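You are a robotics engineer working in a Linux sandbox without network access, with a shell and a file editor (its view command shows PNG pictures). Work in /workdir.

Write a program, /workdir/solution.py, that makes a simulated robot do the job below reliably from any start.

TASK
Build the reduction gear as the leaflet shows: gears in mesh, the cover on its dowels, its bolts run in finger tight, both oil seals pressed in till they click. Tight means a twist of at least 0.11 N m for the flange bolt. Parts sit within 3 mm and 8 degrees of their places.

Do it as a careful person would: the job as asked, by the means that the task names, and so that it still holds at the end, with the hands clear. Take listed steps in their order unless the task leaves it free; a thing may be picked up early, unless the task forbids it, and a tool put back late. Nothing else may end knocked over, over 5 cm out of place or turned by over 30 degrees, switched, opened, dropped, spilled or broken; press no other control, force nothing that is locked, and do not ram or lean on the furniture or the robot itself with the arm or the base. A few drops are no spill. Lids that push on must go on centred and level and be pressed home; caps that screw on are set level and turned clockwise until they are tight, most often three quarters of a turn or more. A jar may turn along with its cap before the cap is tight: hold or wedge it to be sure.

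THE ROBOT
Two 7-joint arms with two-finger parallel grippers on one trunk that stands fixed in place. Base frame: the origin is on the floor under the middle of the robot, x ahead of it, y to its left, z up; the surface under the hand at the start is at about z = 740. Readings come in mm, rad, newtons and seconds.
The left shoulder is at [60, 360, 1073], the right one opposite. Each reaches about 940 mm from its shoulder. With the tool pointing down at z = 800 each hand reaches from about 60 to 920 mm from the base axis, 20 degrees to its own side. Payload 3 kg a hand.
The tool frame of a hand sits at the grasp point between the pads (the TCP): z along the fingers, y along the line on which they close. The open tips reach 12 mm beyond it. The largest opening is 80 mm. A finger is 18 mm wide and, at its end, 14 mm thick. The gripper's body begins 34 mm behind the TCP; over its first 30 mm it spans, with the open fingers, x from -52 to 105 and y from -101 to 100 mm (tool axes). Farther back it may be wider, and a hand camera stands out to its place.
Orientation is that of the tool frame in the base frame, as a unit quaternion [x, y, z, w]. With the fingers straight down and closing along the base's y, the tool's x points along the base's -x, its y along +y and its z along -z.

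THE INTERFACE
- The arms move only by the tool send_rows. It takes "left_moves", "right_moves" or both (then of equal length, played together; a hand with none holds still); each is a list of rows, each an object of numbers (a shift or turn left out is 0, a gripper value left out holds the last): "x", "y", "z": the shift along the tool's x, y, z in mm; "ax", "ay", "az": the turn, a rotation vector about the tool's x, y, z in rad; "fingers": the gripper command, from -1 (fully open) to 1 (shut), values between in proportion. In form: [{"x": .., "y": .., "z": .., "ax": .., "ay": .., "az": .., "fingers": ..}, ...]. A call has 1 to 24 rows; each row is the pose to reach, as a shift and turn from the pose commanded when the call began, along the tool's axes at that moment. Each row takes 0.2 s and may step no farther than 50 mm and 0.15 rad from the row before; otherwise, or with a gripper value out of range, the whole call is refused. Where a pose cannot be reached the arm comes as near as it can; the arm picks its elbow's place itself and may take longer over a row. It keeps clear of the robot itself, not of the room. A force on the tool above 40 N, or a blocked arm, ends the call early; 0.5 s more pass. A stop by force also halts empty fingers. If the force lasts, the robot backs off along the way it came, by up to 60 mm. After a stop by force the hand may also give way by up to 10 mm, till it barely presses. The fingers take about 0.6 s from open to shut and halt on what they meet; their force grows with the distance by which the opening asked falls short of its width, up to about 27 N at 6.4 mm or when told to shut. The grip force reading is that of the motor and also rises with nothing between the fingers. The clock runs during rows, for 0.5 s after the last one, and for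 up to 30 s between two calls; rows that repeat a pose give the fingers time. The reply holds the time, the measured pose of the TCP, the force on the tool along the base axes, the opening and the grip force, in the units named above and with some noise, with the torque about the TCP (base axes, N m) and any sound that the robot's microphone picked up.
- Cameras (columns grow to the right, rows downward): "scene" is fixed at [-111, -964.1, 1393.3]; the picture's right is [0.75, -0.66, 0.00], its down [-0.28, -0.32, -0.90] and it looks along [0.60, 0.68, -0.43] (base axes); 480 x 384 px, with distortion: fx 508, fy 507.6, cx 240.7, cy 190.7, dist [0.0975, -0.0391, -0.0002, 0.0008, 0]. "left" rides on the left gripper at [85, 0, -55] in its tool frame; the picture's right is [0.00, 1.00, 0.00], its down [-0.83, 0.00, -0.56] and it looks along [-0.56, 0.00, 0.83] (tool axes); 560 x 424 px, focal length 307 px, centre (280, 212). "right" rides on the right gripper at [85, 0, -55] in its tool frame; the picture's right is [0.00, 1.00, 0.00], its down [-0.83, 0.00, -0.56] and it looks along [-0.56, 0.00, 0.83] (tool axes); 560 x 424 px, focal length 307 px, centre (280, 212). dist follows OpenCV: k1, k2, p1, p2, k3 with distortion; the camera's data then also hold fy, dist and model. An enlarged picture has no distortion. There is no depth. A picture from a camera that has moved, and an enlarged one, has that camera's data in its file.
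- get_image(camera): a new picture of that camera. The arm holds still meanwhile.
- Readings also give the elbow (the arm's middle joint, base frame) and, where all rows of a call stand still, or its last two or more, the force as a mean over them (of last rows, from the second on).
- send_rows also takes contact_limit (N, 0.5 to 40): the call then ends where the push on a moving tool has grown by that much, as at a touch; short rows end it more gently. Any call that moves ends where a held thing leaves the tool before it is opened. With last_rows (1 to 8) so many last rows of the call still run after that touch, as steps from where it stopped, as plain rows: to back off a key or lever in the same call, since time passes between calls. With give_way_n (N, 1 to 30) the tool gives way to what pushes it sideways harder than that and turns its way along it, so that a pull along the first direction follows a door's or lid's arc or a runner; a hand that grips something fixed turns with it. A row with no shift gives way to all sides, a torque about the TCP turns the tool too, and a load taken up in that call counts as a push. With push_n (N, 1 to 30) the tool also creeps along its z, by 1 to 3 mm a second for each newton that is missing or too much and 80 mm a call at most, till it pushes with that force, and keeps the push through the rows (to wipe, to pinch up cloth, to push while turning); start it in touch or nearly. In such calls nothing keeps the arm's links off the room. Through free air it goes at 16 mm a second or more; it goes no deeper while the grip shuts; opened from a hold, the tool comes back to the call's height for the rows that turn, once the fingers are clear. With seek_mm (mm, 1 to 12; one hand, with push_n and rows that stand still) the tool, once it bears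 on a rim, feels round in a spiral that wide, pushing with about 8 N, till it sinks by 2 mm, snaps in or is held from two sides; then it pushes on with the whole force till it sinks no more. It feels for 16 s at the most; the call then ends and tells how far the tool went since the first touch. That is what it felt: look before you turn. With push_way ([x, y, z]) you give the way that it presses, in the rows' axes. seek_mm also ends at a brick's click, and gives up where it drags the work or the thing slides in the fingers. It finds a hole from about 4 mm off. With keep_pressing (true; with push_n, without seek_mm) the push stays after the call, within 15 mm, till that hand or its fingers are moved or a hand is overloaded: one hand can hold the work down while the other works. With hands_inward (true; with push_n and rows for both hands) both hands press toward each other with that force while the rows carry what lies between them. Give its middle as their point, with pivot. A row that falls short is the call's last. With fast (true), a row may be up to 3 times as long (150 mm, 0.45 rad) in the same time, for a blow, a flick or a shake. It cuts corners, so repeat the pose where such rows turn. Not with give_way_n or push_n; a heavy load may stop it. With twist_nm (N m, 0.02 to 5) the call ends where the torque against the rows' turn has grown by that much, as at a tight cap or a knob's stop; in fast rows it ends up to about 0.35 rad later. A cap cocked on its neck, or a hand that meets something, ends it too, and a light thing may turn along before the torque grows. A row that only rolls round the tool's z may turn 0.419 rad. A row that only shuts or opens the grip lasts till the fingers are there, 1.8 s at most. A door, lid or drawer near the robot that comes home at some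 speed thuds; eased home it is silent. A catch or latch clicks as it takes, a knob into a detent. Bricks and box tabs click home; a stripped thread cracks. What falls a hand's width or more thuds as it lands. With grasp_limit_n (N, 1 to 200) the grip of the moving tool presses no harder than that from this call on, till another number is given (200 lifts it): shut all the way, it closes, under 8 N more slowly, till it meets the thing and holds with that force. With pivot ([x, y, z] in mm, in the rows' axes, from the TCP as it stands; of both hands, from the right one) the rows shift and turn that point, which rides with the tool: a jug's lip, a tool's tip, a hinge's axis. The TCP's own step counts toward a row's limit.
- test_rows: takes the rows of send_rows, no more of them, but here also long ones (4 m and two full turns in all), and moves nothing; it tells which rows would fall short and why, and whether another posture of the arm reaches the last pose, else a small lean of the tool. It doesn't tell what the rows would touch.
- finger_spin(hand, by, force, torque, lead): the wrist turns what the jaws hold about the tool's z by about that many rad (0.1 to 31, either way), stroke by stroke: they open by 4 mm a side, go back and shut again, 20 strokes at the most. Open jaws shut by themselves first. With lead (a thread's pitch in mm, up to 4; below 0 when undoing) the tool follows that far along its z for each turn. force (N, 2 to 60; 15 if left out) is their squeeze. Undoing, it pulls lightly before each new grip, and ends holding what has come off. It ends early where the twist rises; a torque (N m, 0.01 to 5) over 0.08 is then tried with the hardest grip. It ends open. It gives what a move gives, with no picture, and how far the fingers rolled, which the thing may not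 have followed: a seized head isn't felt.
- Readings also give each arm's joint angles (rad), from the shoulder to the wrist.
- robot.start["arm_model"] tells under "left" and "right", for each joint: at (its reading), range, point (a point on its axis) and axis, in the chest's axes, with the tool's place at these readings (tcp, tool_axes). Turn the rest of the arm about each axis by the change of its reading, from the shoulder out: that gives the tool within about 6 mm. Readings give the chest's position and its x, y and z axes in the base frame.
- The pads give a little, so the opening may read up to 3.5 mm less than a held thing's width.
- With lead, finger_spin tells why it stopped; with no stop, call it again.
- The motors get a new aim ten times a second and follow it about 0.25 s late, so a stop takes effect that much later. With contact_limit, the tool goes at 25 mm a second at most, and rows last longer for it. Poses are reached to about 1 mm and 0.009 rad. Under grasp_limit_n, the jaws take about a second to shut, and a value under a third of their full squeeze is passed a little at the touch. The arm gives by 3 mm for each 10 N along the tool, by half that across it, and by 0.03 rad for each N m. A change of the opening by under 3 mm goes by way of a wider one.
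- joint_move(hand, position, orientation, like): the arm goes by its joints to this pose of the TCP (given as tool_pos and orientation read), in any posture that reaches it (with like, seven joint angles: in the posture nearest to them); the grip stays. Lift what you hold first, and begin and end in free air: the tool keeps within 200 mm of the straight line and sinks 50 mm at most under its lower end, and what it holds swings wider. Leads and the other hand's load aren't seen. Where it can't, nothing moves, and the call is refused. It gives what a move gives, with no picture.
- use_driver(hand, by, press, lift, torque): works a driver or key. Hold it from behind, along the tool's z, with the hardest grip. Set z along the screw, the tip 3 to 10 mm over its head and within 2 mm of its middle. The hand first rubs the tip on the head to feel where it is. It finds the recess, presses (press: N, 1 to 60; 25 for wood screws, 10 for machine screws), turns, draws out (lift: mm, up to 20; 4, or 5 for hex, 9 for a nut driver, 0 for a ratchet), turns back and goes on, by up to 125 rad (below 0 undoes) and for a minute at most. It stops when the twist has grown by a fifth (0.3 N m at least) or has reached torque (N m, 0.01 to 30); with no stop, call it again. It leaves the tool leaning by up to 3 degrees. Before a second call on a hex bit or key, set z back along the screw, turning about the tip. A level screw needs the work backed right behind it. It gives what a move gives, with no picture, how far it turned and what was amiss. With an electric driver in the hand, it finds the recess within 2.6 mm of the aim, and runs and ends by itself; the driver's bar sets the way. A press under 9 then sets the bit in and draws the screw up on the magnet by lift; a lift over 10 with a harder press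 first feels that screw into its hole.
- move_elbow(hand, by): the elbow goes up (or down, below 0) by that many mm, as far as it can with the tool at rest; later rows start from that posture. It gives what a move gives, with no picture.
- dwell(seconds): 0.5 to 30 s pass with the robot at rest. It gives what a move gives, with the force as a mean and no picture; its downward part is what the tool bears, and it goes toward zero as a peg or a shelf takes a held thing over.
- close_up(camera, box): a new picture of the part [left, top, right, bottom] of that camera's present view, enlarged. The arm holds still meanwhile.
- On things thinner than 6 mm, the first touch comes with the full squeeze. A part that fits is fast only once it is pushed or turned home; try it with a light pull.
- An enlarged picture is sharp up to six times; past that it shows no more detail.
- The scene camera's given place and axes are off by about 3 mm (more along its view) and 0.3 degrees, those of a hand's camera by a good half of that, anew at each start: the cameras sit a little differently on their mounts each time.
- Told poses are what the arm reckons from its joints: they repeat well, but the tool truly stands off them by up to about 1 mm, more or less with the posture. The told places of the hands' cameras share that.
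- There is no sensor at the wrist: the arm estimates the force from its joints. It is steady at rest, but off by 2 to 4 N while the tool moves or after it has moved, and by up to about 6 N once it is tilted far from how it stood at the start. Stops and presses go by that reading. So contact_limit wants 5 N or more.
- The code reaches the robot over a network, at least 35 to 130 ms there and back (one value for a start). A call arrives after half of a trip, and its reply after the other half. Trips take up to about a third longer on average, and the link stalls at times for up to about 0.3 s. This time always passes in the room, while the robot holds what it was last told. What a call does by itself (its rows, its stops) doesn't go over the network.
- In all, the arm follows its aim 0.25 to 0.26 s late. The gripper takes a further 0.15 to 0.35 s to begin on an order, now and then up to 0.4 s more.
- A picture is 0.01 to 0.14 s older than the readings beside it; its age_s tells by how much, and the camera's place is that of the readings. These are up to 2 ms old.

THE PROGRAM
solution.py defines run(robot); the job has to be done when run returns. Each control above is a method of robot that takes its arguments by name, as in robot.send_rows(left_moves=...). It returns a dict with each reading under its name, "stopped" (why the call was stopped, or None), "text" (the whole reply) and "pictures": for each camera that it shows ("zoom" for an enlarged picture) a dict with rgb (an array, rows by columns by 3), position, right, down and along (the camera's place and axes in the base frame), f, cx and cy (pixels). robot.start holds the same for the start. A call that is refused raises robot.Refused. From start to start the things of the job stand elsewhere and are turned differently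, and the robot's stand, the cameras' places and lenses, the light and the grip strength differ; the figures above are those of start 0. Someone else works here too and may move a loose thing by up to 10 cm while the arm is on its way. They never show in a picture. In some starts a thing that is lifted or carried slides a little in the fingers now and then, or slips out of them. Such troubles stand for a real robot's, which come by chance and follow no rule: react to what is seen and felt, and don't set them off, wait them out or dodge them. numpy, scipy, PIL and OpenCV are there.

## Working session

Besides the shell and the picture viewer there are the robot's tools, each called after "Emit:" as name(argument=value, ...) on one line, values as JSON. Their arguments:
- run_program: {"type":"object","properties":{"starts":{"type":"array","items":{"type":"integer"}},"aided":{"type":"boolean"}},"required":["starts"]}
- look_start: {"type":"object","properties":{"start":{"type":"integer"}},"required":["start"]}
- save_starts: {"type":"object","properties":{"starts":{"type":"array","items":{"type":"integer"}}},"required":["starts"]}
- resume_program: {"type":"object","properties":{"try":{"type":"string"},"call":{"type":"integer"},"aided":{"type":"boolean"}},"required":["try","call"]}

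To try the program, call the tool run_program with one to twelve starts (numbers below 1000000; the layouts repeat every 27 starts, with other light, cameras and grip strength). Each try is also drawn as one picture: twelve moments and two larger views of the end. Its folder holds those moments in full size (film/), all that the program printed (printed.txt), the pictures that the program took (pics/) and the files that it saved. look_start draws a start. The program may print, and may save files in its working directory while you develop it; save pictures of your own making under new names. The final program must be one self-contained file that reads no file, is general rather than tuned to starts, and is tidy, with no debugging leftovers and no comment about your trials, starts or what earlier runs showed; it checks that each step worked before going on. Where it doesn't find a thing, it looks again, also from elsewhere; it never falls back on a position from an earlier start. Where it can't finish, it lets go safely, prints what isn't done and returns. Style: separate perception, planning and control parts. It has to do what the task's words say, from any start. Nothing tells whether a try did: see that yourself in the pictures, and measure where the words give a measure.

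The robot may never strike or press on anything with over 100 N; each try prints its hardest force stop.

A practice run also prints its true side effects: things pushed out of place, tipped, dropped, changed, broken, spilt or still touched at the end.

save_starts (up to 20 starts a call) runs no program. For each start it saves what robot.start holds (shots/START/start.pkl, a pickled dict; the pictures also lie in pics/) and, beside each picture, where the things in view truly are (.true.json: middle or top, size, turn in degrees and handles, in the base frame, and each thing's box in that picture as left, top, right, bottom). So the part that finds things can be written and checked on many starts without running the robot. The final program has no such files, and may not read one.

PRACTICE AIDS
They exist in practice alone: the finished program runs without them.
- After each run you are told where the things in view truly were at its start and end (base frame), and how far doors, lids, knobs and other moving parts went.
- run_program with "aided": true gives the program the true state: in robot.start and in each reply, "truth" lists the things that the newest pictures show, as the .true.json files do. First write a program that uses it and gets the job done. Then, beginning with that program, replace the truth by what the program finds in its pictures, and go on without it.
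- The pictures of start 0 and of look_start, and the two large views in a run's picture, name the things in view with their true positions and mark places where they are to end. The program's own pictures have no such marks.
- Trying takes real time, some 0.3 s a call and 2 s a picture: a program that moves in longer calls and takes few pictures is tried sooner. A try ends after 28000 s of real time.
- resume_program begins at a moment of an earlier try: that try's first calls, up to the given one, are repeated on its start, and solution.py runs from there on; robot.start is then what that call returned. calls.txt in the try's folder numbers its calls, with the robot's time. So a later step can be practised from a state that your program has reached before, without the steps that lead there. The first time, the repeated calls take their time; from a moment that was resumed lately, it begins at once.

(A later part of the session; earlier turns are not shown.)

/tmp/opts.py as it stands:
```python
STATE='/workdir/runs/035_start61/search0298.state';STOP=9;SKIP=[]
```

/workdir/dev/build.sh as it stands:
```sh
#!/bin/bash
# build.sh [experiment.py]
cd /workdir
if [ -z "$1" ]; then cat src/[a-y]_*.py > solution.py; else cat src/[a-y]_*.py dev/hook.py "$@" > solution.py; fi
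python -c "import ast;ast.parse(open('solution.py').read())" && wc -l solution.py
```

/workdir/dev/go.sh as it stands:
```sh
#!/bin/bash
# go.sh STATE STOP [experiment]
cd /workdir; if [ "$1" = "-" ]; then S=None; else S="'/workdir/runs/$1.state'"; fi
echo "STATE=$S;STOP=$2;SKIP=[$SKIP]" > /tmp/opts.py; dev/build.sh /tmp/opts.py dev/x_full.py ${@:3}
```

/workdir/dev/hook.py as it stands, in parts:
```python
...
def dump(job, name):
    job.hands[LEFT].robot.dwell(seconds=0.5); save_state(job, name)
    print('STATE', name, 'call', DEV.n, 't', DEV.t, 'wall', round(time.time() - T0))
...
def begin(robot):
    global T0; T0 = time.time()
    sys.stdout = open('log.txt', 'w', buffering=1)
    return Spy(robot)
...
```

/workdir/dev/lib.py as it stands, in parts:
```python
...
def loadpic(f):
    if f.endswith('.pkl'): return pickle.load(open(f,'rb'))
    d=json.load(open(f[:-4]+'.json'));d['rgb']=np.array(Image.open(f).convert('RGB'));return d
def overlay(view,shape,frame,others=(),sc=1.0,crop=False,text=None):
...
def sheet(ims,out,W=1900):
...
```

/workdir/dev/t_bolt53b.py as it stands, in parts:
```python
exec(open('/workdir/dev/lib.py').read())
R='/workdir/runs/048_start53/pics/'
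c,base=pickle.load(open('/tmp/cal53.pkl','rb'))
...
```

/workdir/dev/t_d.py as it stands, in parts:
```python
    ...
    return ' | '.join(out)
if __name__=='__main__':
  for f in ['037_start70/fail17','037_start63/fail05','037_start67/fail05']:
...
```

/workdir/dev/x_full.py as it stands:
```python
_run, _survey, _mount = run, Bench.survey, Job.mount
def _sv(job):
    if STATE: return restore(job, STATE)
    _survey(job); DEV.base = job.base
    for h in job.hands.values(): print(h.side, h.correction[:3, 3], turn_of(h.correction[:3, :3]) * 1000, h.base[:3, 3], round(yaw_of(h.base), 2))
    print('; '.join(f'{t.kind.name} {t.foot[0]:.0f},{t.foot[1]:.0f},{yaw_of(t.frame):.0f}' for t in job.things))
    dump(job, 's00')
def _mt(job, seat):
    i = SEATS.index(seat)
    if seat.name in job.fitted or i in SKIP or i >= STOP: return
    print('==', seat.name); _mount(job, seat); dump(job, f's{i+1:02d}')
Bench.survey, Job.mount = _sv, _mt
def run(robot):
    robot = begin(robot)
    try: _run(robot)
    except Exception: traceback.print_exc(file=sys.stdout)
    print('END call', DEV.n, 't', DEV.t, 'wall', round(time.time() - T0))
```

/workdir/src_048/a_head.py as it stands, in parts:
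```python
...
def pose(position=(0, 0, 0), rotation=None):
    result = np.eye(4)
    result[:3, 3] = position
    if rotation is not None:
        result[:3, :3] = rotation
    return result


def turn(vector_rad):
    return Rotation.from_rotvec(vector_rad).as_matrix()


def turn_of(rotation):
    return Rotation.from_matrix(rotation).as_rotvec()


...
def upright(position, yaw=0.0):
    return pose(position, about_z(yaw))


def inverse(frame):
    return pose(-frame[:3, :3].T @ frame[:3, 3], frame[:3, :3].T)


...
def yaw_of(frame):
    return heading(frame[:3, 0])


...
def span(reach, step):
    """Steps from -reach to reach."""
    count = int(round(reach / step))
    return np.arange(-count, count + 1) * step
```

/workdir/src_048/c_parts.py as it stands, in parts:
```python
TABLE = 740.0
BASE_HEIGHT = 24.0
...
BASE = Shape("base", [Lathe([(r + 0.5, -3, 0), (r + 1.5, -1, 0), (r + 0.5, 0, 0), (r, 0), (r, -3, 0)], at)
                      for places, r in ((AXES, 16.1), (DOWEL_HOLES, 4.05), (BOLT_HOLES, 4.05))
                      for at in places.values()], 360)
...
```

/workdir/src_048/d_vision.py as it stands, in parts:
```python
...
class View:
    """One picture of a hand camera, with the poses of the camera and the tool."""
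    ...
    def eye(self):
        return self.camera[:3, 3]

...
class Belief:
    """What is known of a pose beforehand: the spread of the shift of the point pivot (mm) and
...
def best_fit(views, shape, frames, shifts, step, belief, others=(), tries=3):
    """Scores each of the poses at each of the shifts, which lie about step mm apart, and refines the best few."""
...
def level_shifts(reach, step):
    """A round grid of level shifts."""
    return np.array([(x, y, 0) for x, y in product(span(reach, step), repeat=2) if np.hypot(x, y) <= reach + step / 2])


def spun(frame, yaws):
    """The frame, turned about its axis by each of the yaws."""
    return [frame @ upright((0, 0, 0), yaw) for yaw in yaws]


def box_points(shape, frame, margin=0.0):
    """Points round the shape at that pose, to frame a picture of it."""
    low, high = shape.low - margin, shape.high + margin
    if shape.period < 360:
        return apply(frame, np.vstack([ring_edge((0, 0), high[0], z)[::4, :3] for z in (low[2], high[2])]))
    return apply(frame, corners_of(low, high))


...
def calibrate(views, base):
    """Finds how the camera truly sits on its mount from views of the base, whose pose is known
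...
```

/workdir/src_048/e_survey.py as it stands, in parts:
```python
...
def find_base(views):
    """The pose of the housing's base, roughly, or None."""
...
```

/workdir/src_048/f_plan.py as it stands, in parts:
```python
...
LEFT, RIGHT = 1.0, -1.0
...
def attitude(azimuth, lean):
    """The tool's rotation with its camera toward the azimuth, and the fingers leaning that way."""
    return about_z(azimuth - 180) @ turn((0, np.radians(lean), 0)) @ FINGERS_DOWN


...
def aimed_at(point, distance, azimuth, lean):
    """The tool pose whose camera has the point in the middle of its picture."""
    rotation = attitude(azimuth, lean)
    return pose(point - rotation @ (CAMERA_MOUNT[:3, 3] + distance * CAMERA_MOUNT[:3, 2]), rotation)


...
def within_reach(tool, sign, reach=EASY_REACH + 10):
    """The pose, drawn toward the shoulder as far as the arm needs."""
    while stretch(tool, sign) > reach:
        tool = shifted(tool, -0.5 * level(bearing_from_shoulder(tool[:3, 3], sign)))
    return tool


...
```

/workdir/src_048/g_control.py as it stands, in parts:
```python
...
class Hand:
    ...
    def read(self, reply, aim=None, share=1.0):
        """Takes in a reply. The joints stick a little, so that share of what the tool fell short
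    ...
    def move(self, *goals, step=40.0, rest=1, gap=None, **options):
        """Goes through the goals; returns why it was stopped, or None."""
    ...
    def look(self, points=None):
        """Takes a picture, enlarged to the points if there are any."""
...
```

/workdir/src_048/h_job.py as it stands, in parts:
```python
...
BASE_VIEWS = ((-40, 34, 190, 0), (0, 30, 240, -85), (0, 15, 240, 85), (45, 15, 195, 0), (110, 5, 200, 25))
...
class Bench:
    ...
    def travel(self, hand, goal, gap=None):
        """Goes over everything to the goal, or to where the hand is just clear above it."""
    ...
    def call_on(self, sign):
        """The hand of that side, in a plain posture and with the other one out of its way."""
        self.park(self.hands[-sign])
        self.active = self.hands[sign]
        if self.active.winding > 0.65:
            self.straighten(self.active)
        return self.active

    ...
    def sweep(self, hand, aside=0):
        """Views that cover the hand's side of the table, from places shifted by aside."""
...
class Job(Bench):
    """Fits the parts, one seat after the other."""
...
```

View /tmp/b.png

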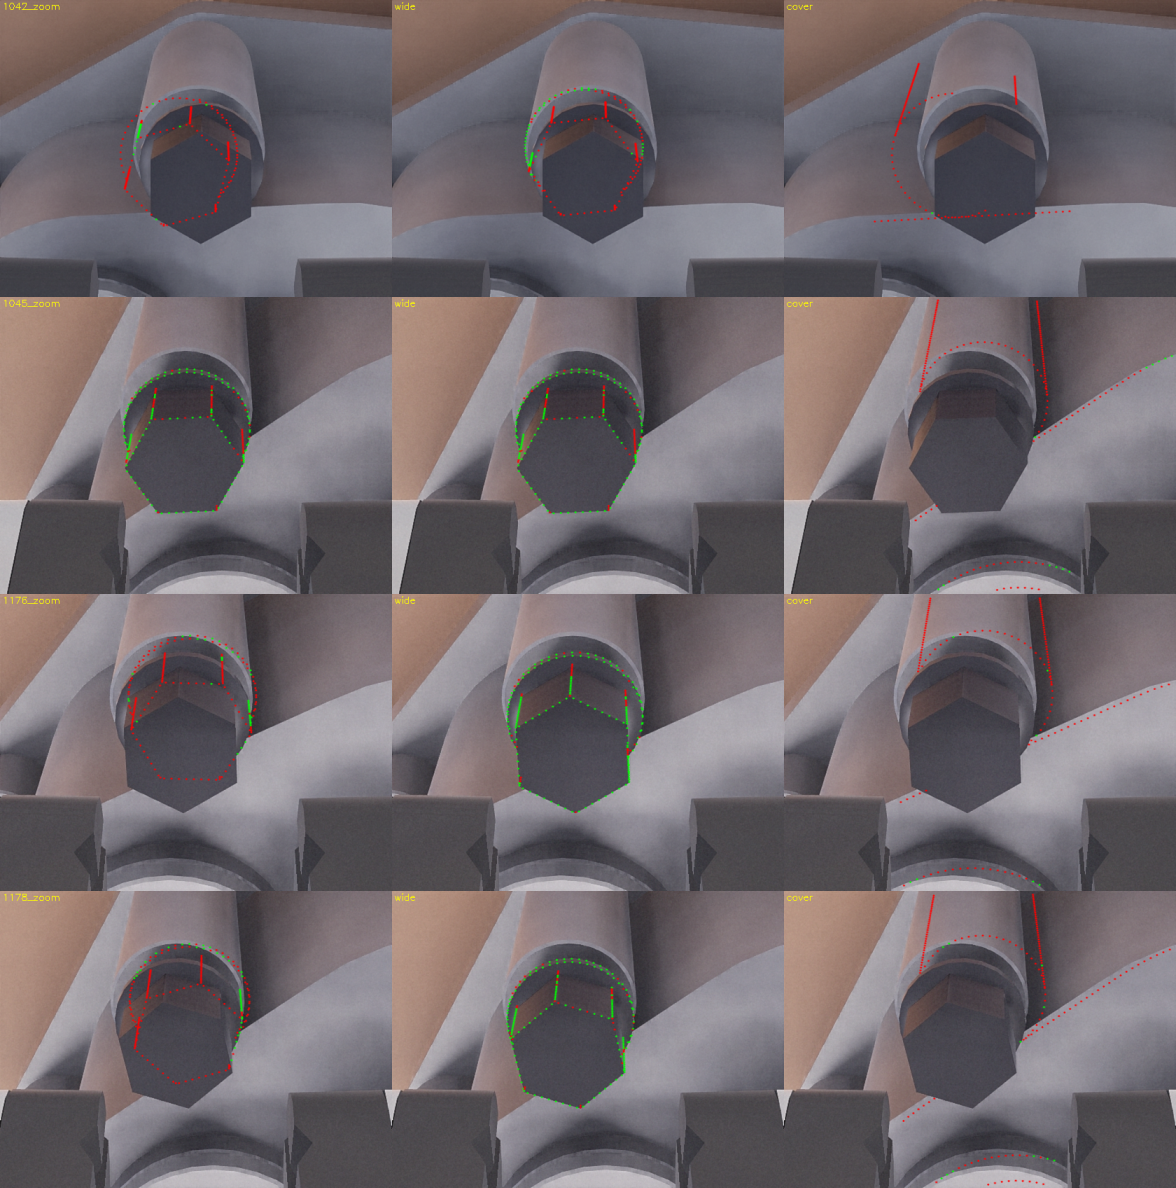

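```bash
cd /workdir; grep -h -E "^left \[" runs/0{35,37,39,40,41,42,43}_*/log.txt 2>/dev/null | cut -c1-110 | head -60; cat > dev/t_cal53.py <<'E'
exec(open('/workdir/dev/lib.py').read())
import re
def go(run,side):
    R=f'/workdir/runs/{run}/pics/'
    names=sorted([f[:-4] for f in os.listdir(R) if f.endswith('.png') and not f.startswith('000')],key=lambda n:int(n.split('_')[0]))
    names=names[:10] if side=='left' else names[10:20]
    def V(n,c=np.eye(4),gap=80): return View(loadpic(R+n+'.png'),c,gap)
    base=find_base([V(n) for n in names[:4]]); views=[V(n) for n in names[4:9]]
    print(run,side,base[:3,3],round(yaw_of(base),2))
    belief = Belief(base, (9, 9, 5), (1, 1, 4))
    fits = [best_fit([view], BASE, spun(base, span(3, 1)), level_shifts(9, 1), 1, belief) for view in views]
    c,b=calibrate(views,base)
    print('  corr',c[:3,3],turn_of(c[:3,:3])*1000,'base',b[:3,3],round(yaw_of(b),2))
    ims=[]
    for v,f in zip(views,fits):
        e=inverse(b)@v.told@c@inverse(v.camera)@f.frame
        print('  ',round(f.score,2),f.frame[:3,3],np.degrees(f.frame[:2,2]),round(yaw_of(f.frame),2),'res',e[:3,3],turn_of(e[:3,:3])*1000)
        ims.append(overlay(v,BASE,f.frame))
    return ims
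if __name__=='__main__':
    ims=go('048_start53','left'); go('048_start53','right'); go('048_start51','left')
    sheet(ims,'/tmp/b.png',1700)
E
time python dev/t_cal53.py
```

```text
left [ 0.87 -0.09 -0.68] [-1.41 -2.04 -2.21] [789.97  -0.92 764.05] 0.03
left [ 1.06 -0.45  0.62] [ 0.81  1.39 -4.63] [789.92  -0.13 763.87] -0.02
left [-0.25 -0.47  3.58] [-0.47  0.1   1.69] [790.41  -0.03 763.96] 0.04
left [-0.34 -0.35  3.22] [0.87 0.48 2.3 ] [790.08  -0.23 764.22] -0.01
left [ 1.15 -1.3   0.69] [-0.62  0.11 -0.08] [789.44   0.33 764.22] 0.01
left [ 0.19 -2.49 -0.64] [ 0.13 -0.38 -4.52] [789.71   0.13 764.11] -0.06
left [-0.76 -0.39 -1.15] [-2.36  1.09  0.9 ] [790.42  -0.01 763.9 ] 0.06
left [ 1.77 -2.63 -1.11] [-1.17  2.55 -0.22] [790.27   0.49 764.02] 0.1
left [ 0.29 -0.1   0.33] [-4.25 -0.04 -1.1 ] [789.52   1.07 764.29] 0.03
left [-0.88 -1.11 -1.53] [-0.83 -0.81  3.45] [789.74   0.23 764.43] 0.0
left [-0.88  1.13 -1.97] [-2.08 -1.61  0.89] [790.34  -0.4  763.81] -0.08
left [-0.29 -1.24  3.24] [-0.08  1.13  1.3 ] [790.18   0.35 764.39] 0.08
left [0.01 0.31 1.14] [-3.46  0.99  0.09] [789.11   0.03 764.25] 0.02
left [ 0.25 -0.46 -3.  ] [-6.19 -0.4  -0.99] [790.     0.6  763.43] -0.06
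left [-1.41  0.51  0.8 ] [-1.8   2.1   0.56] [790.23   0.   763.95] 0.01
left [-2.06 -0.71  2.5 ] [-0.99 -0.63 -1.22] [790.05   0.04 764.16] -0.02
left [-1.47 -0.9   0.82] [-0.7  -0.69  2.53] [789.96   0.4  764.11] -0.05
left [ 1.66 -0.8  -2.22] [-1.27 -0.02 -0.07] [789.64  -0.   763.75] 0.03
left [ 0.17 -0.5   0.92] [ 0.03 -1.56  0.63] [789.21   0.31 764.45] -0.11
left [ 1.42  0.96 -1.86] [-0.71 -0.79 -0.88] [789.71  -0.37 764.06] -0.14
left [-0.04 -1.14  1.37] [-4.33  2.81 -3.55] [790.26   0.12 764.65] -0.0
left [ 1.01  0.58 -2.24] [-1.73  0.66  0.  ] [790.5    0.67 764.11] 0.03
left [-1.14 -1.53 -1.31] [ 1.17 -1.99  0.64] [789.11  -1.03 764.38] -0.13
left [ 0.23 -0.84  2.75] [-2.28  2.09  2.01] [789.62  -0.83 764.67] -0.09
left [ 1.13 -1.33  1.57] [-4.28  0.91  1.94] [789.44  -1.33 763.7 ] -0.1
left [ 1.06  0.69 -1.84] [-1.68 -0.42 -0.4 ] [790.74   0.87 764.33] 0.02
left [-0.68 -0.32  1.22] [-0.22 -0.33 -2.98] [790.32  -0.35 764.05] -0.04
left [ 1.19 -0.4   2.3 ] [-2.29 -0.48 -1.24] [789.83  -0.18 764.39] -0.11
left [ 0.79 -1.11 -3.18] [ 0.46 -1.07  0.92] [790.06  -0.09 763.69] 0.03
left [ 0.46  0.82 -0.62] [-0.86  2.05 -0.86] [790.72   0.68 763.91] 0.03
left [ 0.06 -1.56  0.11] [1.38 1.87 0.16] [790.17  -0.35 764.4 ] -0.02
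left [ 0.14 -0.71  3.1 ] [-1.29  1.22 -3.46] [791.1    0.38 764.31] 0.03
left [-1.37 -1.49  3.11] [ 0.42  1.98 -3.86] [790.84   0.26 764.55] -0.0
left [-0.2  -0.28  2.46] [-1.99  2.24  0.9 ] [790.24   0.29 764.35] -0.02
left [-0.87  1.32 -0.05] [-4.09 -2.14 -1.51] [789.17  -0.64 765.07] -0.26
left [ 2.85 -2.4  -0.03] [-3.61 -0.25  1.22] [791.11   0.76 763.88] 0.11
left [-1.32 -0.1  -1.66] [-1.36  1.44  0.66] [790.01   0.07 764.17] 0.01
left [-0.67  1.63 -2.2 ] [-3.89  1.4  -0.56] [790.     0.61 763.71] 0.06
left [-0.92  0.6   0.55] [ 4.27 -3.57 -0.56] [789.     0.22 765.34] -0.12
left [ 0.48 -0.59 -0.42] [-0.26 -0.97 -0.79] [789.69  -1.3  764.08] -0.11
048_start53 left [786.17   3.44 764.  ] -0.19
  corr [ 1.36  2.41 -5.98] [ 8.97 -5.02  0.28] base [788.12   2.64 765.55] -0.04
   0.96 [789.67   2.01 761.92] [0.13 0.15] -0.14 res [ 0.78 -0.49  2.39] [-4.45 -7.88 -1.94]
   0.97 [787.33   3.66 757.87] [ 0.57 -0.1 ] 0.1 res [-0.52  0.91 -1.25] [6.69 0.99 1.81]
   0.96 [785.69   1.91 760.59] [0.3  0.32] -0.04 res [-0.83 -0.85  0.38] [-0.91 -3.77 -1.77]
   0.96 [786.96   2.38 759.32] [0.21 0.25] 0.21 res [ 0.08  0.47 -0.37] [5.33 0.64 2.46]
   0.97 [789.18   0.24 759.52] [0.68 0.37] 0.08 res [ 0.48 -0.04 -0.78] [ 0.57 18.92 -0.55]
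048_start53 right [791.32  -0.33 764.  ] -0.03
  corr [ 0.01  0.27 -1.39] [-0.8  -0.66 -0.41] base [790.67  -0.39 763.75] -0.05
   0.97 [791.02  -0.25 762.46] [0.02 0.06] -0.05 res [-0.05 -0.03  0.11] [-1.06  1.37  0.37]
   0.97 [791.01  -0.53 762.36] [-0.03  0.06] -0.07 res [ 0.01  0.02 -0.02] [-0.35  0.25  0.  ]
   0.97 [790.67  -0.61 762.01] [-0.11 -0.07] -0.09 res [ 0.01 -0.06 -0.21] [ 2.02 -1.09 -0.57]
   0.96 [790.63  -0.39 762.28] [-0.22  0.03] -0.07 res [ 0.08  0.06 -0.01] [ 0.5  -3.77 -0.14]
   0.97 [790.59  -0.05 762.36] [ 0.17 -0.14] -0.03 res [-0.06  0.02  0.07] [2.9  1.95 0.35]
048_start51 left [790.33   1.61 764.  ] 0.05
  corr [ 2.19 -0.16 -2.23] [-1.72 -0.65  2.21] base [789.6   -0.54 764.  ] 0.01
   0.96 [791.     0.82 761.77] [-0.06  0.13] 0.1 res [-0.05 -0.13  0.01] [-0.65 -0.08 -0.64]
   0.97 [789.34   1.71 761.87] [-0.13 -0.13] 0.11 res [-0.16  0.21  0.16] [ 2.77 -0.62 -0.55]
   0.96 [789.19   1.36 761.57] [-0.32  0.06] 0.18 res [-0.11 -0.14 -0.22] [-1.1  -3.92  0.73]
   0.95 [788.04   0.84 761.94] [-0.37 -0.09] 0.19 res [0.29 0.32 0.12] [ 0.32 -5.36  0.79]
   0.96 [788.08  -2.35 761.83] [ 0.15 -0.03] 0.12 res [ 0.02 -0.26 -0.05] [-0.94  1.59 -0.33]
real	0m16.139s
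user	0m11.094s
sys	0m1.046s
```

View /tmp/b.png

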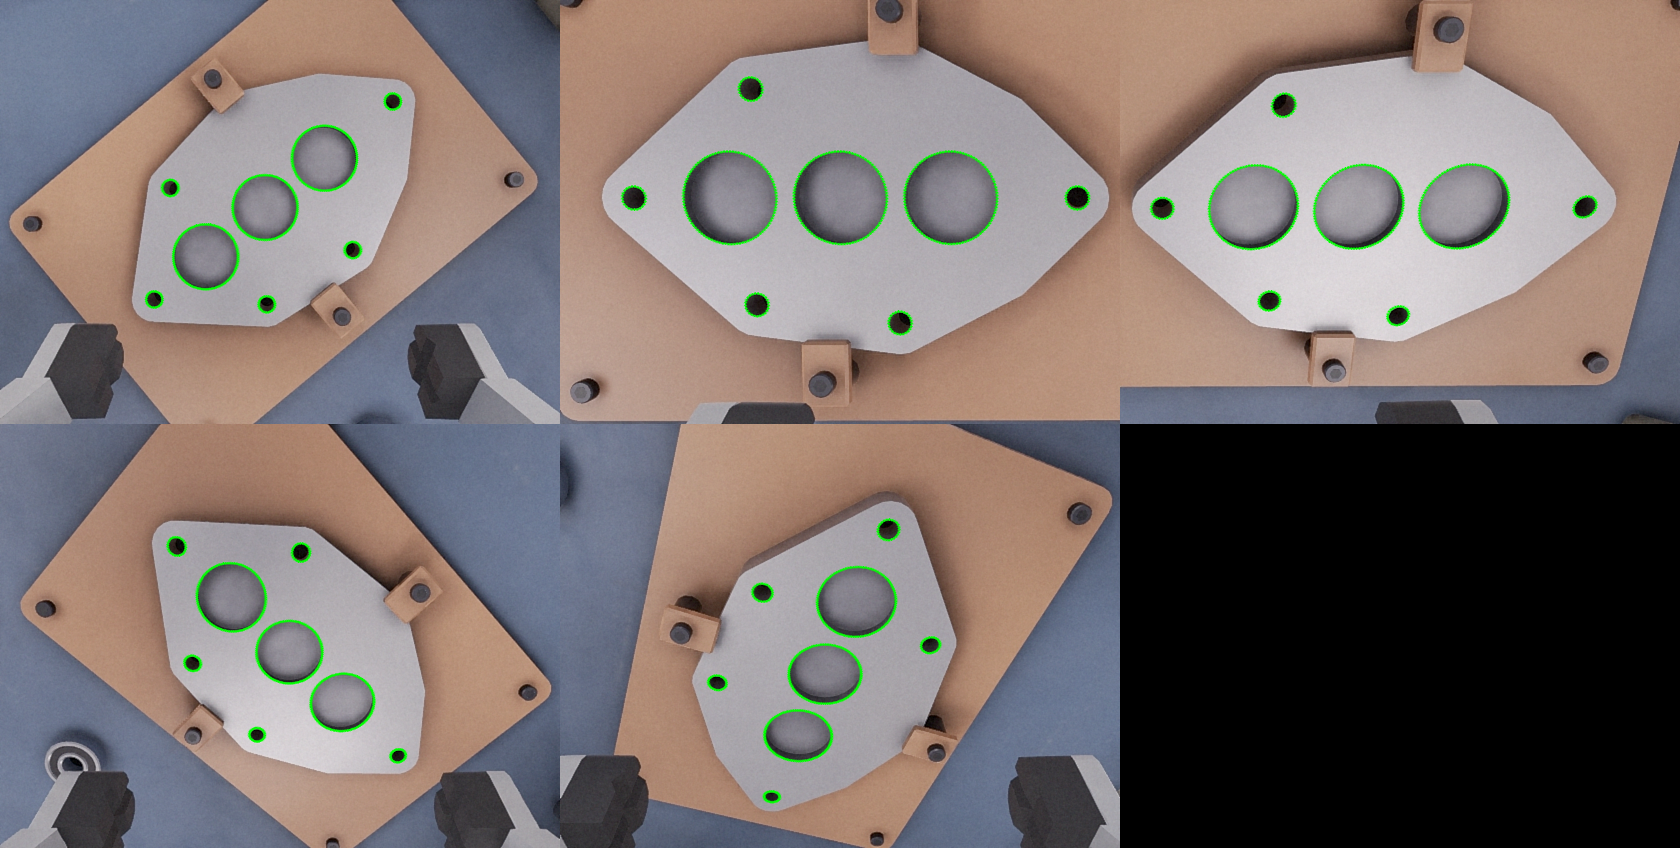

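```bash
cd /workdir; cat > dev/t_calall.py <<'E'
exec(open('/workdir/dev/lib.py').read())
out={}
for run in sorted(os.listdir('/workdir/runs')):
  if not run.startswith(('045','048')): continue
  for side in ('left','right'):
    R=f'/workdir/runs/{run}/pics/'
    names=sorted([f[:-4] for f in os.listdir(R) if f.endswith('.png') and not f.startswith('000')],key=lambda n:int(n.split('_')[0]))
    names=names[:10] if side=='left' else names[10:20]
    def V(n,c=np.eye(4),gap=80): return View(loadpic(R+n+'.png'),c,gap)
    base=upright((790,0,764)); views=[V(n) for n in names[4:9]]
    belief = Belief(base, (9, 9, 5), (1, 1, 4))
    fits = [best_fit([view], BASE, spun(base, span(1, 1)), level_shifts(6, 1), 1, belief,tries=1) for view in views]
    seen=[(v.told, inverse(v.camera) @ f.frame) for v,f in zip(views,fits)]
    out[run,side]=seen
    def unpack(x): return pose(x[:3], turn(np.radians(x[3:6]))), base @ upright(x[6:9], x[9])
    def misfit(x):
        correction, place = unpack(x)
        errors = [x[:6] / (2, 2, 2, 0.3, 0.3, 0.3), [(place[2, 3] - TABLE - BASE_HEIGHT) / 0.6]]
        for told, relative in seen:
            error = inverse(place) @ told @ correction @ relative
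            errors += [error[:3, 3] / (0.2, 0.2, 0.3), turn_of(error[:3, :3]) / (0.005, 0.005, 0.0007)]
        return np.concatenate(errors)
    r=least_squares(misfit,np.zeros(10)); c,b=unpack(r.x)
    res=np.array([(inverse(b)@t@c@q)[:3,3] for t,q in seen])
    ages=[loadpic(R+n+'.png')['age_s'] for n in names[4:9]]
    print(run[4:],side[0],f'cost {r.cost:.0f}',b[:3,3]-(790,0,764),np.linalg.norm(res,axis=1),np.array(ages),flush=True)
pickle.dump(out,open('/tmp/calall.pkl','wb'))
E
time python dev/t_calall.py; head -32 runs/048_start53/calls.txt | tr '\n' ';'; cat runs/048_start53/pics/000_left.json; cat runs/048_start53/pics/016_zoom.json
```

```text
start111 l cost 11 [-0.03  0.19  0.34] [0.08 0.27 0.37 0.25 0.11] [0.04 0.04 0.04 0.03 0.04]
start111 r cost 4 [-1.15 -0.55  0.2 ] [0.2  0.21 0.18 0.15 0.25] [0.05 0.03 0.03 0.03 0.03]
start112 l cost 3 [-0.2   0.46 -0.05] [0.29 0.2  0.14 0.19 0.32] [0.02 0.03 0.04 0.03 0.04]
start112 r cost 2 [-0.41 -0.16  0.22] [0.16 0.11 0.25 0.27 0.05] [0.03 0.03 0.02 0.04 0.03]
start113 l cost 3 [0.18 0.34 0.11] [0.14 0.05 0.25 0.14 0.07] [0.04 0.04 0.04 0.04 0.05]
start113 r cost 5 [ 0.14 -0.37 -0.16] [0.11 0.1  0.33 0.21 0.1 ] [0.04 0.04 0.05 0.03 0.04]
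start114 l cost 14 [-0.09  0.01  0.1 ] [0.29 0.34 0.45 0.8  0.31] [0.12 0.12 0.13 0.11 0.1 ]
start114 r cost 24 [0.13 0.32 0.19] [0.33 0.54 0.25 0.9  0.62] [0.13 0.11 0.12 0.13 0.13]
start115 l cost 8 [-0.03 -0.09  0.07] [0.31 0.37 0.32 0.14 0.26] [0.03 0.04 0.03 0.03 0.04]
start115 r cost 11 [ 0.23 -0.57 -0.2 ] [0.45 0.17 0.07 0.48 0.17] [0.05 0.04 0.04 0.04 0.04]
start20 l cost 7 [-0.6   0.87 -0.03] [0.16 0.31 0.14 0.19 0.2 ] [0.03 0.05 0.03 0.04 0.05]
start20 r cost 5 [-0.14  0.14  0.13] [0.22 0.11 0.11 0.12 0.17] [0.04 0.03 0.04 0.04 0.05]
start21 l cost 3 [-0.1   0.08 -0.05] [0.15 0.15 0.27 0.2  0.12] [0.02 0.03 0.02 0.05 0.02]
start21 r cost 3 [-0.48  0.16 -0.12] [0.12 0.19 0.04 0.24 0.18] [0.03 0.03 0.04 0.04 0.02]
start22 l cost 10 [0.47 0.43 0.03] [0.17 0.15 0.2  0.08 0.19] [0.03 0.02 0.04 0.03 0.02]
start22 r cost 10 [ 0.32 -0.94 -0.13] [0.37 0.42 0.24 0.19 0.16] [0.04 0.02 0.04 0.01 0.04]
start23 l cost 16 [-1.31 -0.87  0.12] [0.61 0.33 0.2  0.3  0.43] [0.03 0.04 0.04 0.05 0.04]
start23 r cost 10 [-0.44 -0.46  0.16] [0.14 0.44 0.29 0.15 0.3 ] [0.04 0.01 0.02 0.02 0.02]
start24 l cost 10 [-0.34 -0.41  0.31] [0.21 0.29 0.41 0.06 0.19] [0.02 0.02 0.03 0.04 0.03]
start24 r cost 9 [ 0.2  -0.09  0.1 ] [0.31 0.24 0.24 0.25 0.41] [0.02 0.02 0.02 0.02 0.02]
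start25 l cost 3 [ 0.18 -0.05 -0.05] [0.08 0.15 0.15 0.31 0.09] [0.04 0.03 0.02 0.03 0.02]
start25 r cost 4 [ 0.93  0.53 -0.02] [0.06 0.15 0.16 0.17 0.12] [0.03 0.03 0.03 0.04 0.03]
start26 l cost 7 [-0.17  0.06 -0.16] [0.23 0.22 0.08 0.13 0.19] [0.05 0.03 0.04 0.05 0.02]
start26 r cost 12 [-0.81  0.23 -0.33] [0.18 0.12 0.35 0.28 0.43] [0.03 0.03 0.04 0.05 0.05]
start47 l cost 5 [0.33 0.72 0.41] [0.5  0.2  0.3  0.14 0.27] [0.05 0.04 0.05 0.03 0.05]
start47 r cost 15 [-0.5   0.38 -0.14] [0.32 0.43 0.28 0.31 0.17] [0.03 0.05 0.03 0.03 0.04]
start48 l cost 4 [-0.04 -0.03 -0.17] [0.12 0.11 0.16 0.2  0.25] [0.03 0.03 0.04 0.02 0.03]
start48 r cost 10 [0.4  0.21 0.29] [0.22 0.41 0.26 0.24 0.42] [0.03 0.02 0.04 0.05 0.03]
start49 l cost 4 [-0.46 -0.3   0.23] [0.25 0.26 0.09 0.29 0.17] [0.13 0.1  0.11 0.12 0.1 ]
start49 r cost 7 [-1.1   0.47  0.25] [0.4  0.28 0.21 0.29 0.3 ] [0.12 0.12 0.12 0.11 0.12]
start50 l cost 7 [-0.25  0.33  0.39] [0.19 0.14 0.02 0.16 0.2 ] [0.04 0.03 0.02 0.04 0.03]
start50 r cost 5 [-0.02 -0.83 -0.09] [0.1  0.14 0.12 0.14 0.41] [0.03 0.04 0.04 0.03 0.05]
start51 l cost 10 [-0.4  -0.54 -0.  ] [0.14 0.3  0.29 0.45 0.27] [0.04 0.03 0.03 0.03 0.03]
start51 r cost 4 [ 0.57  0.89 -0.32] [0.14 0.19 0.15 0.27 0.26] [0.03 0.02 0.02 0.03 0.02]
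start52 l cost 8 [ 0.58 -0.89 -0.3 ] [0.24 0.26 0.27 0.28 0.24] [0.02 0.03 0.05 0.05 0.04]
start52 r cost 6 [0.18 0.53 0.03] [0.25 0.28 0.05 0.07 0.11] [0.02 0.04 0.04 0.02 0.04]
start53 l cost 131 [-1.88  2.64  1.55] [2.57 1.62 1.24 0.6  0.92] [0.03 0.04 0.04 0.04 0.02]
start53 r cost 2 [ 0.67 -0.39 -0.25] [0.12 0.03 0.22 0.11 0.09] [0.04 0.04 0.05 0.05 0.02]
start74 l cost 4 [-0.61  0.62 -0.16] [0.13 0.13 0.2  0.28 0.16] [0.04 0.03 0.03 0.02 0.03]
start74 r cost 1 [ 0.85  0.01 -0.12] [0.17 0.07 0.14 0.11 0.13] [0.03 0.04 0.03 0.05 0.02]
start75 l cost 4 [ 0.45  0.46 -0.01] [0.2  0.15 0.13 0.22 0.19] [0.07 0.09 0.08 0.09 0.08]
start75 r cost 6 [ 0.03  0.65 -0.22] [0.09 0.47 0.14 0.35 0.12] [0.07 0.08 0.08 0.07 0.08]
start76 l cost 9 [ 0.36 -0.54  0.05] [0.13 0.4  0.38 0.08 0.22] [0.03 0.04 0.04 0.03 0.04]
start76 r cost 8 [ 2.05 -0.19 -0.26] [0.16 0.03 0.13 0.21 0.23] [0.02 0.03 0.04 0.04 0.02]
start77 l cost 13 [ 0.02 -0.32  0.19] [0.08 0.19 0.21 0.13 0.24] [0.02 0.03 0.03 0.05 0.02]
start77 r cost 4 [-1.53 -0.77 -0.  ] [0.14 0.2  0.03 0.23 0.27] [0.02 0.03 0.03 0.03 0.04]
start78 l cost 31 [-0.28 -0.26  0.92] [0.75 0.45 0.14 0.57 0.58] [0.13 0.12 0.12 0.13 0.13]
start78 r cost 8 [ 0.53 -0.5  -0.36] [0.31 0.3  0.55 0.28 0.09] [0.11 0.12 0.13 0.11 0.11]
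1 3.4 s send_rows;2 6.8 s send_rows;3 10.4 s send_rows;4 14.4 s send_rows;5 14.6 s get_image;6 16.6 s send_rows;7 16.7 s get_image;8 19.1 s send_rows;9 19.3 s get_image;10 21.3 s send_rows;11 21.4 s get_image;12 26.2 s send_rows;13 26.3 s close_up;14 28.9 s send_rows;15 29.1 s close_up;16 31.1 s send_rows;17 31.2 s close_up;18 34.1 s send_rows;19 34.2 s close_up;20 37.4 s send_rows;21 37.5 s close_up;22 43.7 s send_rows;23 43.8 s get_image;24 47.1 s send_rows;25 49.1 s send_rows;26 49.2 s get_image;27 51.3 s send_rows;28 51.4 s get_image;29 53.8 s send_rows;30 54.0 s get_image;31 56.0 s send_rows;32 56.1 s get_image;{"position": [441.6, 219.0, 1067.7], "right": [0.0064, 1.0, 0.0056], "down": [0.8301, -0.0085, 0.5576], "along": [0.5576, 0.0011, -0.8302], "f": 307.4, "cx": 280.0, "cy": 212.0, "age_s": 0.031}{"position": [786.8, 3.3, 954.6], "right": [-0.6403, -0.7681, 0.0018], "down": [-0.7681, 0.6403, 0.001], "along": [-0.0019, -0.0007, -1.0], "f": 388.3, "cx": 267.5, "cy": 214.0, "age_s": 0.033}
real	0m52.883s
user	0m30.400s
sys	0m3.541s
```

```bash
cd /workdir; cat > dev/x_cal53.py <<'E'
def run(robot):
    robot = begin(robot); job = Job(robot); rec = []
    pickle.dump({k: v for k, v in robot.start.items() if k != 'pictures'}, open('start.pkl', 'wb'))
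    for hand in job.hands.values():
        hand.move(pose((540, 330 * hand.sign, TABLE + 270), attitude(90 * hand.sign, 10)))
    hand = job.call_on(LEFT); base = find_base(job.sweep(hand))
    belief = Belief(base, (9, 9, 5), (1, 1, 4))
    for azimuth, lean, distance, y in BASE_VIEWS + BASE_VIEWS[::-1][1:]:
        middle = base[:3, 3] + (0, y, 0)
        job.travel(hand, within_reach(aimed_at(middle, distance, azimuth, lean), hand.sign))
        for k in range(2):
            if k: hand.read(robot.dwell(seconds=1.5))
            before = hand.place.copy(); v = hand.look(box_points(BASE, base, 8))
            f = best_fit([v], BASE, spun(base, span(2, 1)), level_shifts(7, 1), 1, belief, tries=1)
            print(k, azimuth, lean, y, round(f.score, 2), f.frame[:3, 3], np.degrees(f.frame[:2, 2]), round(yaw_of(f.frame), 2), 'tool', hand.place, 'drift', hand.place - before, 'j', np.array(hand.joints), 'F', hand.force)
            rec.append((k, v.told, f.frame, hand.joints, hand.tool))
    pickle.dump(rec, open('rec.pkl', 'wb'))
E
dev/go.sh - 0 dev/x_cal53.py
```

```text
2636 solution.py
```

Emit:
run_program(starts=[53], aided=true)

```text
start 53: the program ran to its end; ended at 70 s after 47 calls; force stops 0; side effects: none; picture: runs/049_start53/film.png
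truly, at the start (base frame, mm): shaft bearing middle [598.0, 117.0, 745.0], turned -59.0 degrees; shaft bearing middle [650.0, 37.0, 745.0], turned -123.0 degrees; shaft bearing middle [592.0, 175.0, 745.0], turned -112.0 degrees; shaft bearing middle [680.0, 155.0, 745.0], turned -69.0 degrees; shaft bearing middle [605.0, 248.0, 745.0], turned -55.0 degrees; shaft bearing middle [679.0, 286.0, 745.0], turned -104.0 degrees; long pinion shaft middle [801.0, 287.0, 788.0], turned -58.0 degrees; short pinion shaft middle [867.0, 182.0, 771.0], turned -58.0 degrees; output shaft middle [834.0, 234.0, 788.0], turned -58.0 degrees; large gear middle [653.0, 369.0, 747.0], turned -111.0 degrees; large gear middle [818.0, 406.0, 747.0], turned -98.0 degrees; spacer sleeve middle [701.0, -382.0, 747.0], turned -74.0 degrees; gear cover middle [870.0, -239.0, 776.0], turned -90.0 degrees; dowel pin middle [661.0, -152.0, 758.0], turned -106.0 degrees; dowel pin middle [649.0, -194.0, 758.0], turned -106.0 degrees; flange bolt middle [771.0, -211.0, 779.0], turned -91.0 degrees
truly, at the end (base frame, mm): shaft bearing middle [598.0, 117.0, 745.0], turned -59.0 degrees; shaft bearing middle [650.0, 37.0, 745.0], turned -123.0 degrees; shaft bearing middle [592.0, 175.0, 745.0], turned -112.0 degrees; shaft bearing middle [680.0, 155.0, 745.0], turned -69.0 degrees; shaft bearing middle [605.0, 248.0, 745.0], turned -55.0 degrees; shaft bearing middle [679.0, 286.0, 745.0], turned -104.0 degrees; long pinion shaft middle [801.0, 287.0, 788.0], turned -58.0 degrees; large gear middle [653.0, 369.0, 747.0], turned -111.0 degrees; spacer sleeve middle [701.0, -382.0, 747.0], turned -74.0 degrees; gear cover middle [870.0, -239.0, 776.0], turned -90.0 degrees; dowel pin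 middle [661.0, -152.0, 758.0], turned -106.0 degrees; dowel pin middle [649.0, -194.0, 758.0], turned -106.0 degrees; oil seal middle [646.0, -285.0, 745.0], turned -105.0 degrees; oil seal middle [572.0, -376.0, 745.0], turned -102.0 degrees; shaft holder middle [834.0, 234.0, 747.0], turned -58.0 degrees; dowel holder middle [655.0, -173.0, 746.0], turned -106.0 degrees
```

```bash
cd /workdir; cat runs/049_start53/log.txt | cut -c1-250
```

```text
0 -40 34 0 0.97 [789.57   2.07 761.9 ] [0.12 0.17] -0.13 tool [756.14  28.2  861.33] drift [0.13 0.05 0.01] j [ 0.13  0.83  0.33  1.68 -0.17  0.11 -3.39] F [-2.2  0.4  1.3]
1 -40 34 0 0.97 [789.56   2.08 761.95] [0.09 0.19] -0.13 tool [756.32  28.31 861.24] drift [ 0.08  0.11 -0.09] j [ 0.13  0.83  0.34  1.68 -0.17  0.11 -3.39] F [-2.   1.  -0.2]
0 0 30 -85 0.97 [787.35   3.85 758.15] [ 0.58 -0.06] 0.08 tool [757.69 -81.74 912.87] drift [-0.02  0.14  0.23] j [ 0.75  0.9  -0.23  1.28 -0.25  0.57 -2.31] F [-0.8  1.   0.9]
1 0 30 -85 0.97 [787.34   3.84 758.18] [ 0.56 -0.09] 0.09 tool [757.7  -81.86 912.96] drift [ 0.11 -0.02 -0.  ] j [ 0.75  0.9  -0.23  1.28 -0.25  0.56 -2.31] F [ 0.1  0.9 -0.3]
0 0 15 85 0.96 [785.59   1.91 760.68] [0.34 0.29] -0.03 tool [797.02  88.27 915.02] drift [ 0.02  0.33 -0.35] j [ 0.41  0.79 -0.06  1.36 -0.07  0.74 -2.72] F [-0.7  1.3 -0.6]
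1 0 15 85 0.96 [785.61   1.86 760.73] [0.33 0.29] -0.03 tool [796.95  87.75 915.19] drift [-0.07 -0.52  0.18] j [ 0.41  0.79 -0.06  1.36 -0.08  0.74 -2.72] F [-0.1  0.9 -2.2]
0 45 15 0 0.96 [787.04   2.36 759.34] [0.15 0.24] 0.23 tool [784.06   0.34 873.04] drift [-0.19  0.09 -0.05] j [ 0.62  1.12 -0.22  0.85 -0.06  1.11 -1.81] F [ 0.3 -0.7 -2.1]
1 45 15 0 0.96 [787.02   2.42 759.28] [0.2  0.25] 0.22 tool [784.13   0.54 873.06] drift [0.07 0.1  0.02] j [ 0.62  1.12 -0.22  0.86 -0.06  1.11 -1.81] F [ 0.  -1.4 -1.4]
0 110 5 25 0.96 [789.21   0.04 759.6 ] [0.69 0.37] 0.07 tool [774.    47.27 875.94] drift [-0.03 -0.28 -0.22] j [ 0.59  1.09 -0.33  0.88  0.23  1.26 -0.88] F [-1.6  0.9 -1.1]
1 110 5 25 0.97 [789.21  -0.01 759.62] [0.68 0.39] 0.07 tool [773.98  47.27 875.93] drift [-0.02 -0.    0.09] j [ 0.59  1.09 -0.33  0.88  0.23  1.26 -0.88] F [-0.6  0.9 -1.4]
0 45 15 0 0.96 [786.95   2.39 759.32] [0.18 0.22] 0.21 tool [783.48   1.03 873.68] drift [0.2  0.17 0.25] j [ 0.63  1.1  -0.23  0.89 -0.05  1.09 -1.8 ] F [-0.3  0.4 -0.7]
1 45 15 0 0.96 [786.95   2.41 759.26] [0.21 0.21] 0.21 tool [783.49   1.12 873.59] drift [-0.09 -0.02  0.  ] j [ 0.63  1.1  -0.23  0.89 -0.05  1.09 -1.8 ] F [ 0.2  0.4 -0.5]
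0 0 15 85 0.96 [785.65   1.9  760.84] [0.32 0.28] -0.04 tool [797.57  87.56 915.21] drift [-0.12 -0.45  0.03] j [ 0.42  0.8  -0.07  1.35 -0.07  0.76 -2.73] F [ 0.3  1.  -1.3]
1 0 15 85 0.96 [785.65   1.86 760.82] [0.34 0.28] -0.04 tool [797.56  87.55 915.12] drift [0.09 0.09 0.11] j [ 0.42  0.8  -0.07  1.35 -0.06  0.76 -2.73] F [ 0.8 -0.1 -1.1]
0 0 30 -85 0.97 [787.17   3.7  758.16] [ 0.6  -0.09] 0.09 tool [758.26 -81.85 912.98] drift [0.1  0.3  0.16] j [ 0.76  0.9  -0.24  1.28 -0.24  0.56 -2.32] F [0.4 0.5 0.1]
1 0 30 -85 0.97 [787.21   3.73 758.2 ] [ 0.57 -0.08] 0.1 tool [758.35 -81.65 912.99] drift [-0.02 -0.1   0.01] j [ 0.76  0.9  -0.24  1.28 -0.24  0.56 -2.32] F [0.2 0.1 0.9]
0 -40 34 0 0.97 [789.77   2.22 761.55] [0.11 0.16] -0.12 tool [756.1   28.29 860.88] drift [-0.05 -0.06 -0.6 ] j [ 0.12  0.83  0.34  1.68 -0.24  0.11 -3.33] F [-1.6  0.4  0.4]
1 -40 34 0 0.97 [789.96   2.35 762.02] [0.11 0.17] -0.12 tool [756.27  28.41 860.5 ] drift [0.08 0.42 0.41] j [ 0.12  0.83  0.34  1.68 -0.24  0.11 -3.33] F [-2.7  0.1 -1.5]
```

```bash
cd /workdir; sed -n '/^class View/,/def project/p' src/d_vision.py; grep -n "def project" -A12 src/d_vision.py; python - <<'E'
import pickle,numpy as np
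s=pickle.load(open('/workdir/runs/049_start53/start.pkl','rb'))
print(s['arm_model']['left'])
E
cat runs/049_start53/pics/0*_zoom.json | head -c 1500; for r in 048_start53 048_start51 048_start50; do cat runs/$r/pics/000_left.json; echo; cat runs/$r/pics/000_right.json; echo; done
```

```text
class View:
    """One picture of a hand camera, with the poses of the camera and the tool."""

    def __init__(self, picture, correction=np.eye(4), gap=80.0):
        axes = np.array([picture["right"], picture["down"], picture["along"]], float).T
        self.told = pose(picture["position"], Rotation.from_matrix(axes).as_matrix())
        self.tool = self.told @ inverse(CAMERA_MOUNT)
        self.camera = self.told @ correction
        self.gap = gap
        self.rgb = np.asarray(picture["rgb"])
        self.focal = float(picture["f"])
        self.centre = np.array([picture["cx"], picture["cy"]]) - 0.5
        self.size = np.array(self.rgb.shape[1::-1])
        self._slopes, self._maps = {}, {}

    @property
    def eye(self):
        return self.camera[:3, 3]

    def project(self, points):
59:    def project(self, points):
60-        local = (points - self.eye) @ self.camera[:3, :3]
61-        return self.centre + self.focal * local[..., :2] / np.maximum(local[..., 2:], 1.0)
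62-
63-    def on_plane(self, pixels, height):
64-        flat = (np.asarray(pixels, float) - self.centre) / self.focal
65-        rays = np.concatenate([flat, np.ones_like(flat[..., :1])], axis=-1) @ self.camera[:3, :3].T
66-        return self.eye + rays * (height - self.eye[2]) / rays[..., 2:]
67-
68-    def scale(self, point):
69-        """Pixels per mm at the point."""
70-        return self.focal / max((point - self.eye) @ self.camera[:3, 2], 1.0)
71-
{'at': [0.1604, -0.10402, 0.13334, 2.35009, 0.01344, 0.90146, 0.27751], 'range': [[-2.86234, 2.86234], [-1.72788, 1.72788], [-2.86234, 2.86234], [0.10472, 3.03687], [-2.86234, 2.86234], [-0.57596, 3.12414], [-3.64774, 2.07694]], 'point': [[60.0, 360.0, 0.0], [60.0, 360.0, 0.0], [27.6, 365.2, 314.3], [106.1, 341.4, 322.8], [443.0, 242.3, 146.8], [443.0, 242.3, 146.8], [526.9, 218.2, 39.2]], 'axis': [[0.0, 0.0, -1.0], [0.1597, 0.9872, 0.0], [0.1025, -0.0166, -0.9946], [0.2888, 0.9573, 0.0138], [-0.7492, 0.217, 0.6258], [0.2808, 0.9598, 0.0033], [0.0056, -0.0051, 1.0]], 'slides': [False, False, False, False, False, False, False], 'tcp': [526.3, 218.7, -60.8], 'tool_axes': [[-1.0, 0.007, 0.0056], [0.0071, 1.0, 0.005], [-0.0056, 0.0051, -1.0]]}
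{"position": [786.7, 3.0, 954.5], "right": [-0.6419, -0.7668, 0.0032], "down": [-0.7668, 0.6419, 0.0024], "along": [-0.0038, -0.0009, -1.0], "f": 388.6, "cx": 267.9, "cy": 214.3, "age_s": 0.04}{"position": [786.9, 3.1, 954.4], "right": [-0.642, -0.7667, 0.0033], "down": [-0.7667, 0.642, 0.0027], "along": [-0.0041, -0.0008, -1.0], "f": 388.6, "cx": 268.2, "cy": 213.8, "age_s": 0.043}{"position": [803.8, -82.4, 1003.0], "right": [-0.0018, -1.0, -0.0063], "down": [-0.9973, 0.0014, 0.0732], "along": [-0.0732, 0.0065, -0.9973], "f": 708.3, "cx": 523.3, "cy": 202.1, "age_s": 0.022}{"position": [803.8, -82.5, 1003.1], "right": [-0.0019, -1.0, -0.0061], "down": [-0.9973, 0.0015, 0.0731], "along": [-0.0731, 0.0062, -0.9973], "f": 709.1, "cx": 523.0, "cy": 202.5, "age_s": 0.048}{"position": [864.6, 88.5, 990.4], "right": [-0.0006, -1.0, 0.0036], "down": [-0.9456, 0.0017, 0.3252], "along": [-0.3253, -0.0032, -0.9456], "f": 671.1, "cx": 3.1, "cy": 209.8, "age_s": 0.021}{"position": [864.5, 88.0, 990.6], "right": [-0.0004, -1.0, 0.0036], "down": [-0.9457, 0.0015, 0.3249], "along": [-0.3249, -0.0033, -0.9457], "f": 668.2, "cx": 2.0, "cy": 209.2, "age_s": 0.038}{"position": [832.4, 48.4, 947.9], "right": [0.7072, -0.707, -0.0029], "down": [-0.666, -0.6676, 0.3326], "along": [-0.237, -0.2334, -0.9431], "f": 408.4, "cx": 286.8, "cy": 232.3, "age_s": 0.03}{"position": [832.5, 48.6, 947.9], "right": [0.7071, -0.7072, -0.0029], "down": [-0.6661, -0.6674, 0.3328], "along": [-0.2373, -0.2334, -0.9{"position": [441.6, 219.0, 1067.7], "right": [0.0064, 1.0, 0.0056], "down": [0.8301, -0.0085, 0.5576], "along": [0.5576, 0.0011, -0.8302], "f": 307.4, "cx": 280.0, "cy": 212.0, "age_s": 0.031}
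{"position": [534.6, -189.4, 1127.3], "right": [-0.0008, 1.0, 0.0007], "down": [0.8269, 0.0002, 0.5624], "along": [0.5624, 0.001, -0.8269], "f": 307.4, "cx": 280.0, "cy": 212.0, "age_s": 0.048}
{"position": [516.5, 292.1, 1044.8], "right": [0.0007, 1.0, 0.0017], "down": [0.8266, -0.0015, 0.5628], "along": [0.5628, 0.0009, -0.8266], "f": 307.4, "cx": 280.0, "cy": 212.0, "age_s": 0.018}
{"position": [514.0, -247.1, 1101.9], "right": [-0.0002, 1.0, 0.0016], "down": [0.8263, -0.0008, 0.5632], "along": [0.5632, 0.0014, -0.8263], "f": 307.4, "cx": 280.0, "cy": 212.0, "age_s": 0.022}
{"position": [537.3, 233.4, 1076.2], "right": [-0.0008, 1.0, -0.0009], "down": [0.8276, 0.0012, 0.5614], "along": [0.5614, -0.0003, -0.8276], "f": 307.4, "cx": 280.0, "cy": 212.0, "age_s": 0.032}
{"position": [422.7, -202.2, 1138.3], "right": [0.0, 1.0, -0.0011], "down": [0.8275, 0.0006, 0.5614], "along": [0.5614, -0.001, -0.8275], "f": 307.4, "cx": 280.0, "cy": 212.0, "age_s": 0.039}
```

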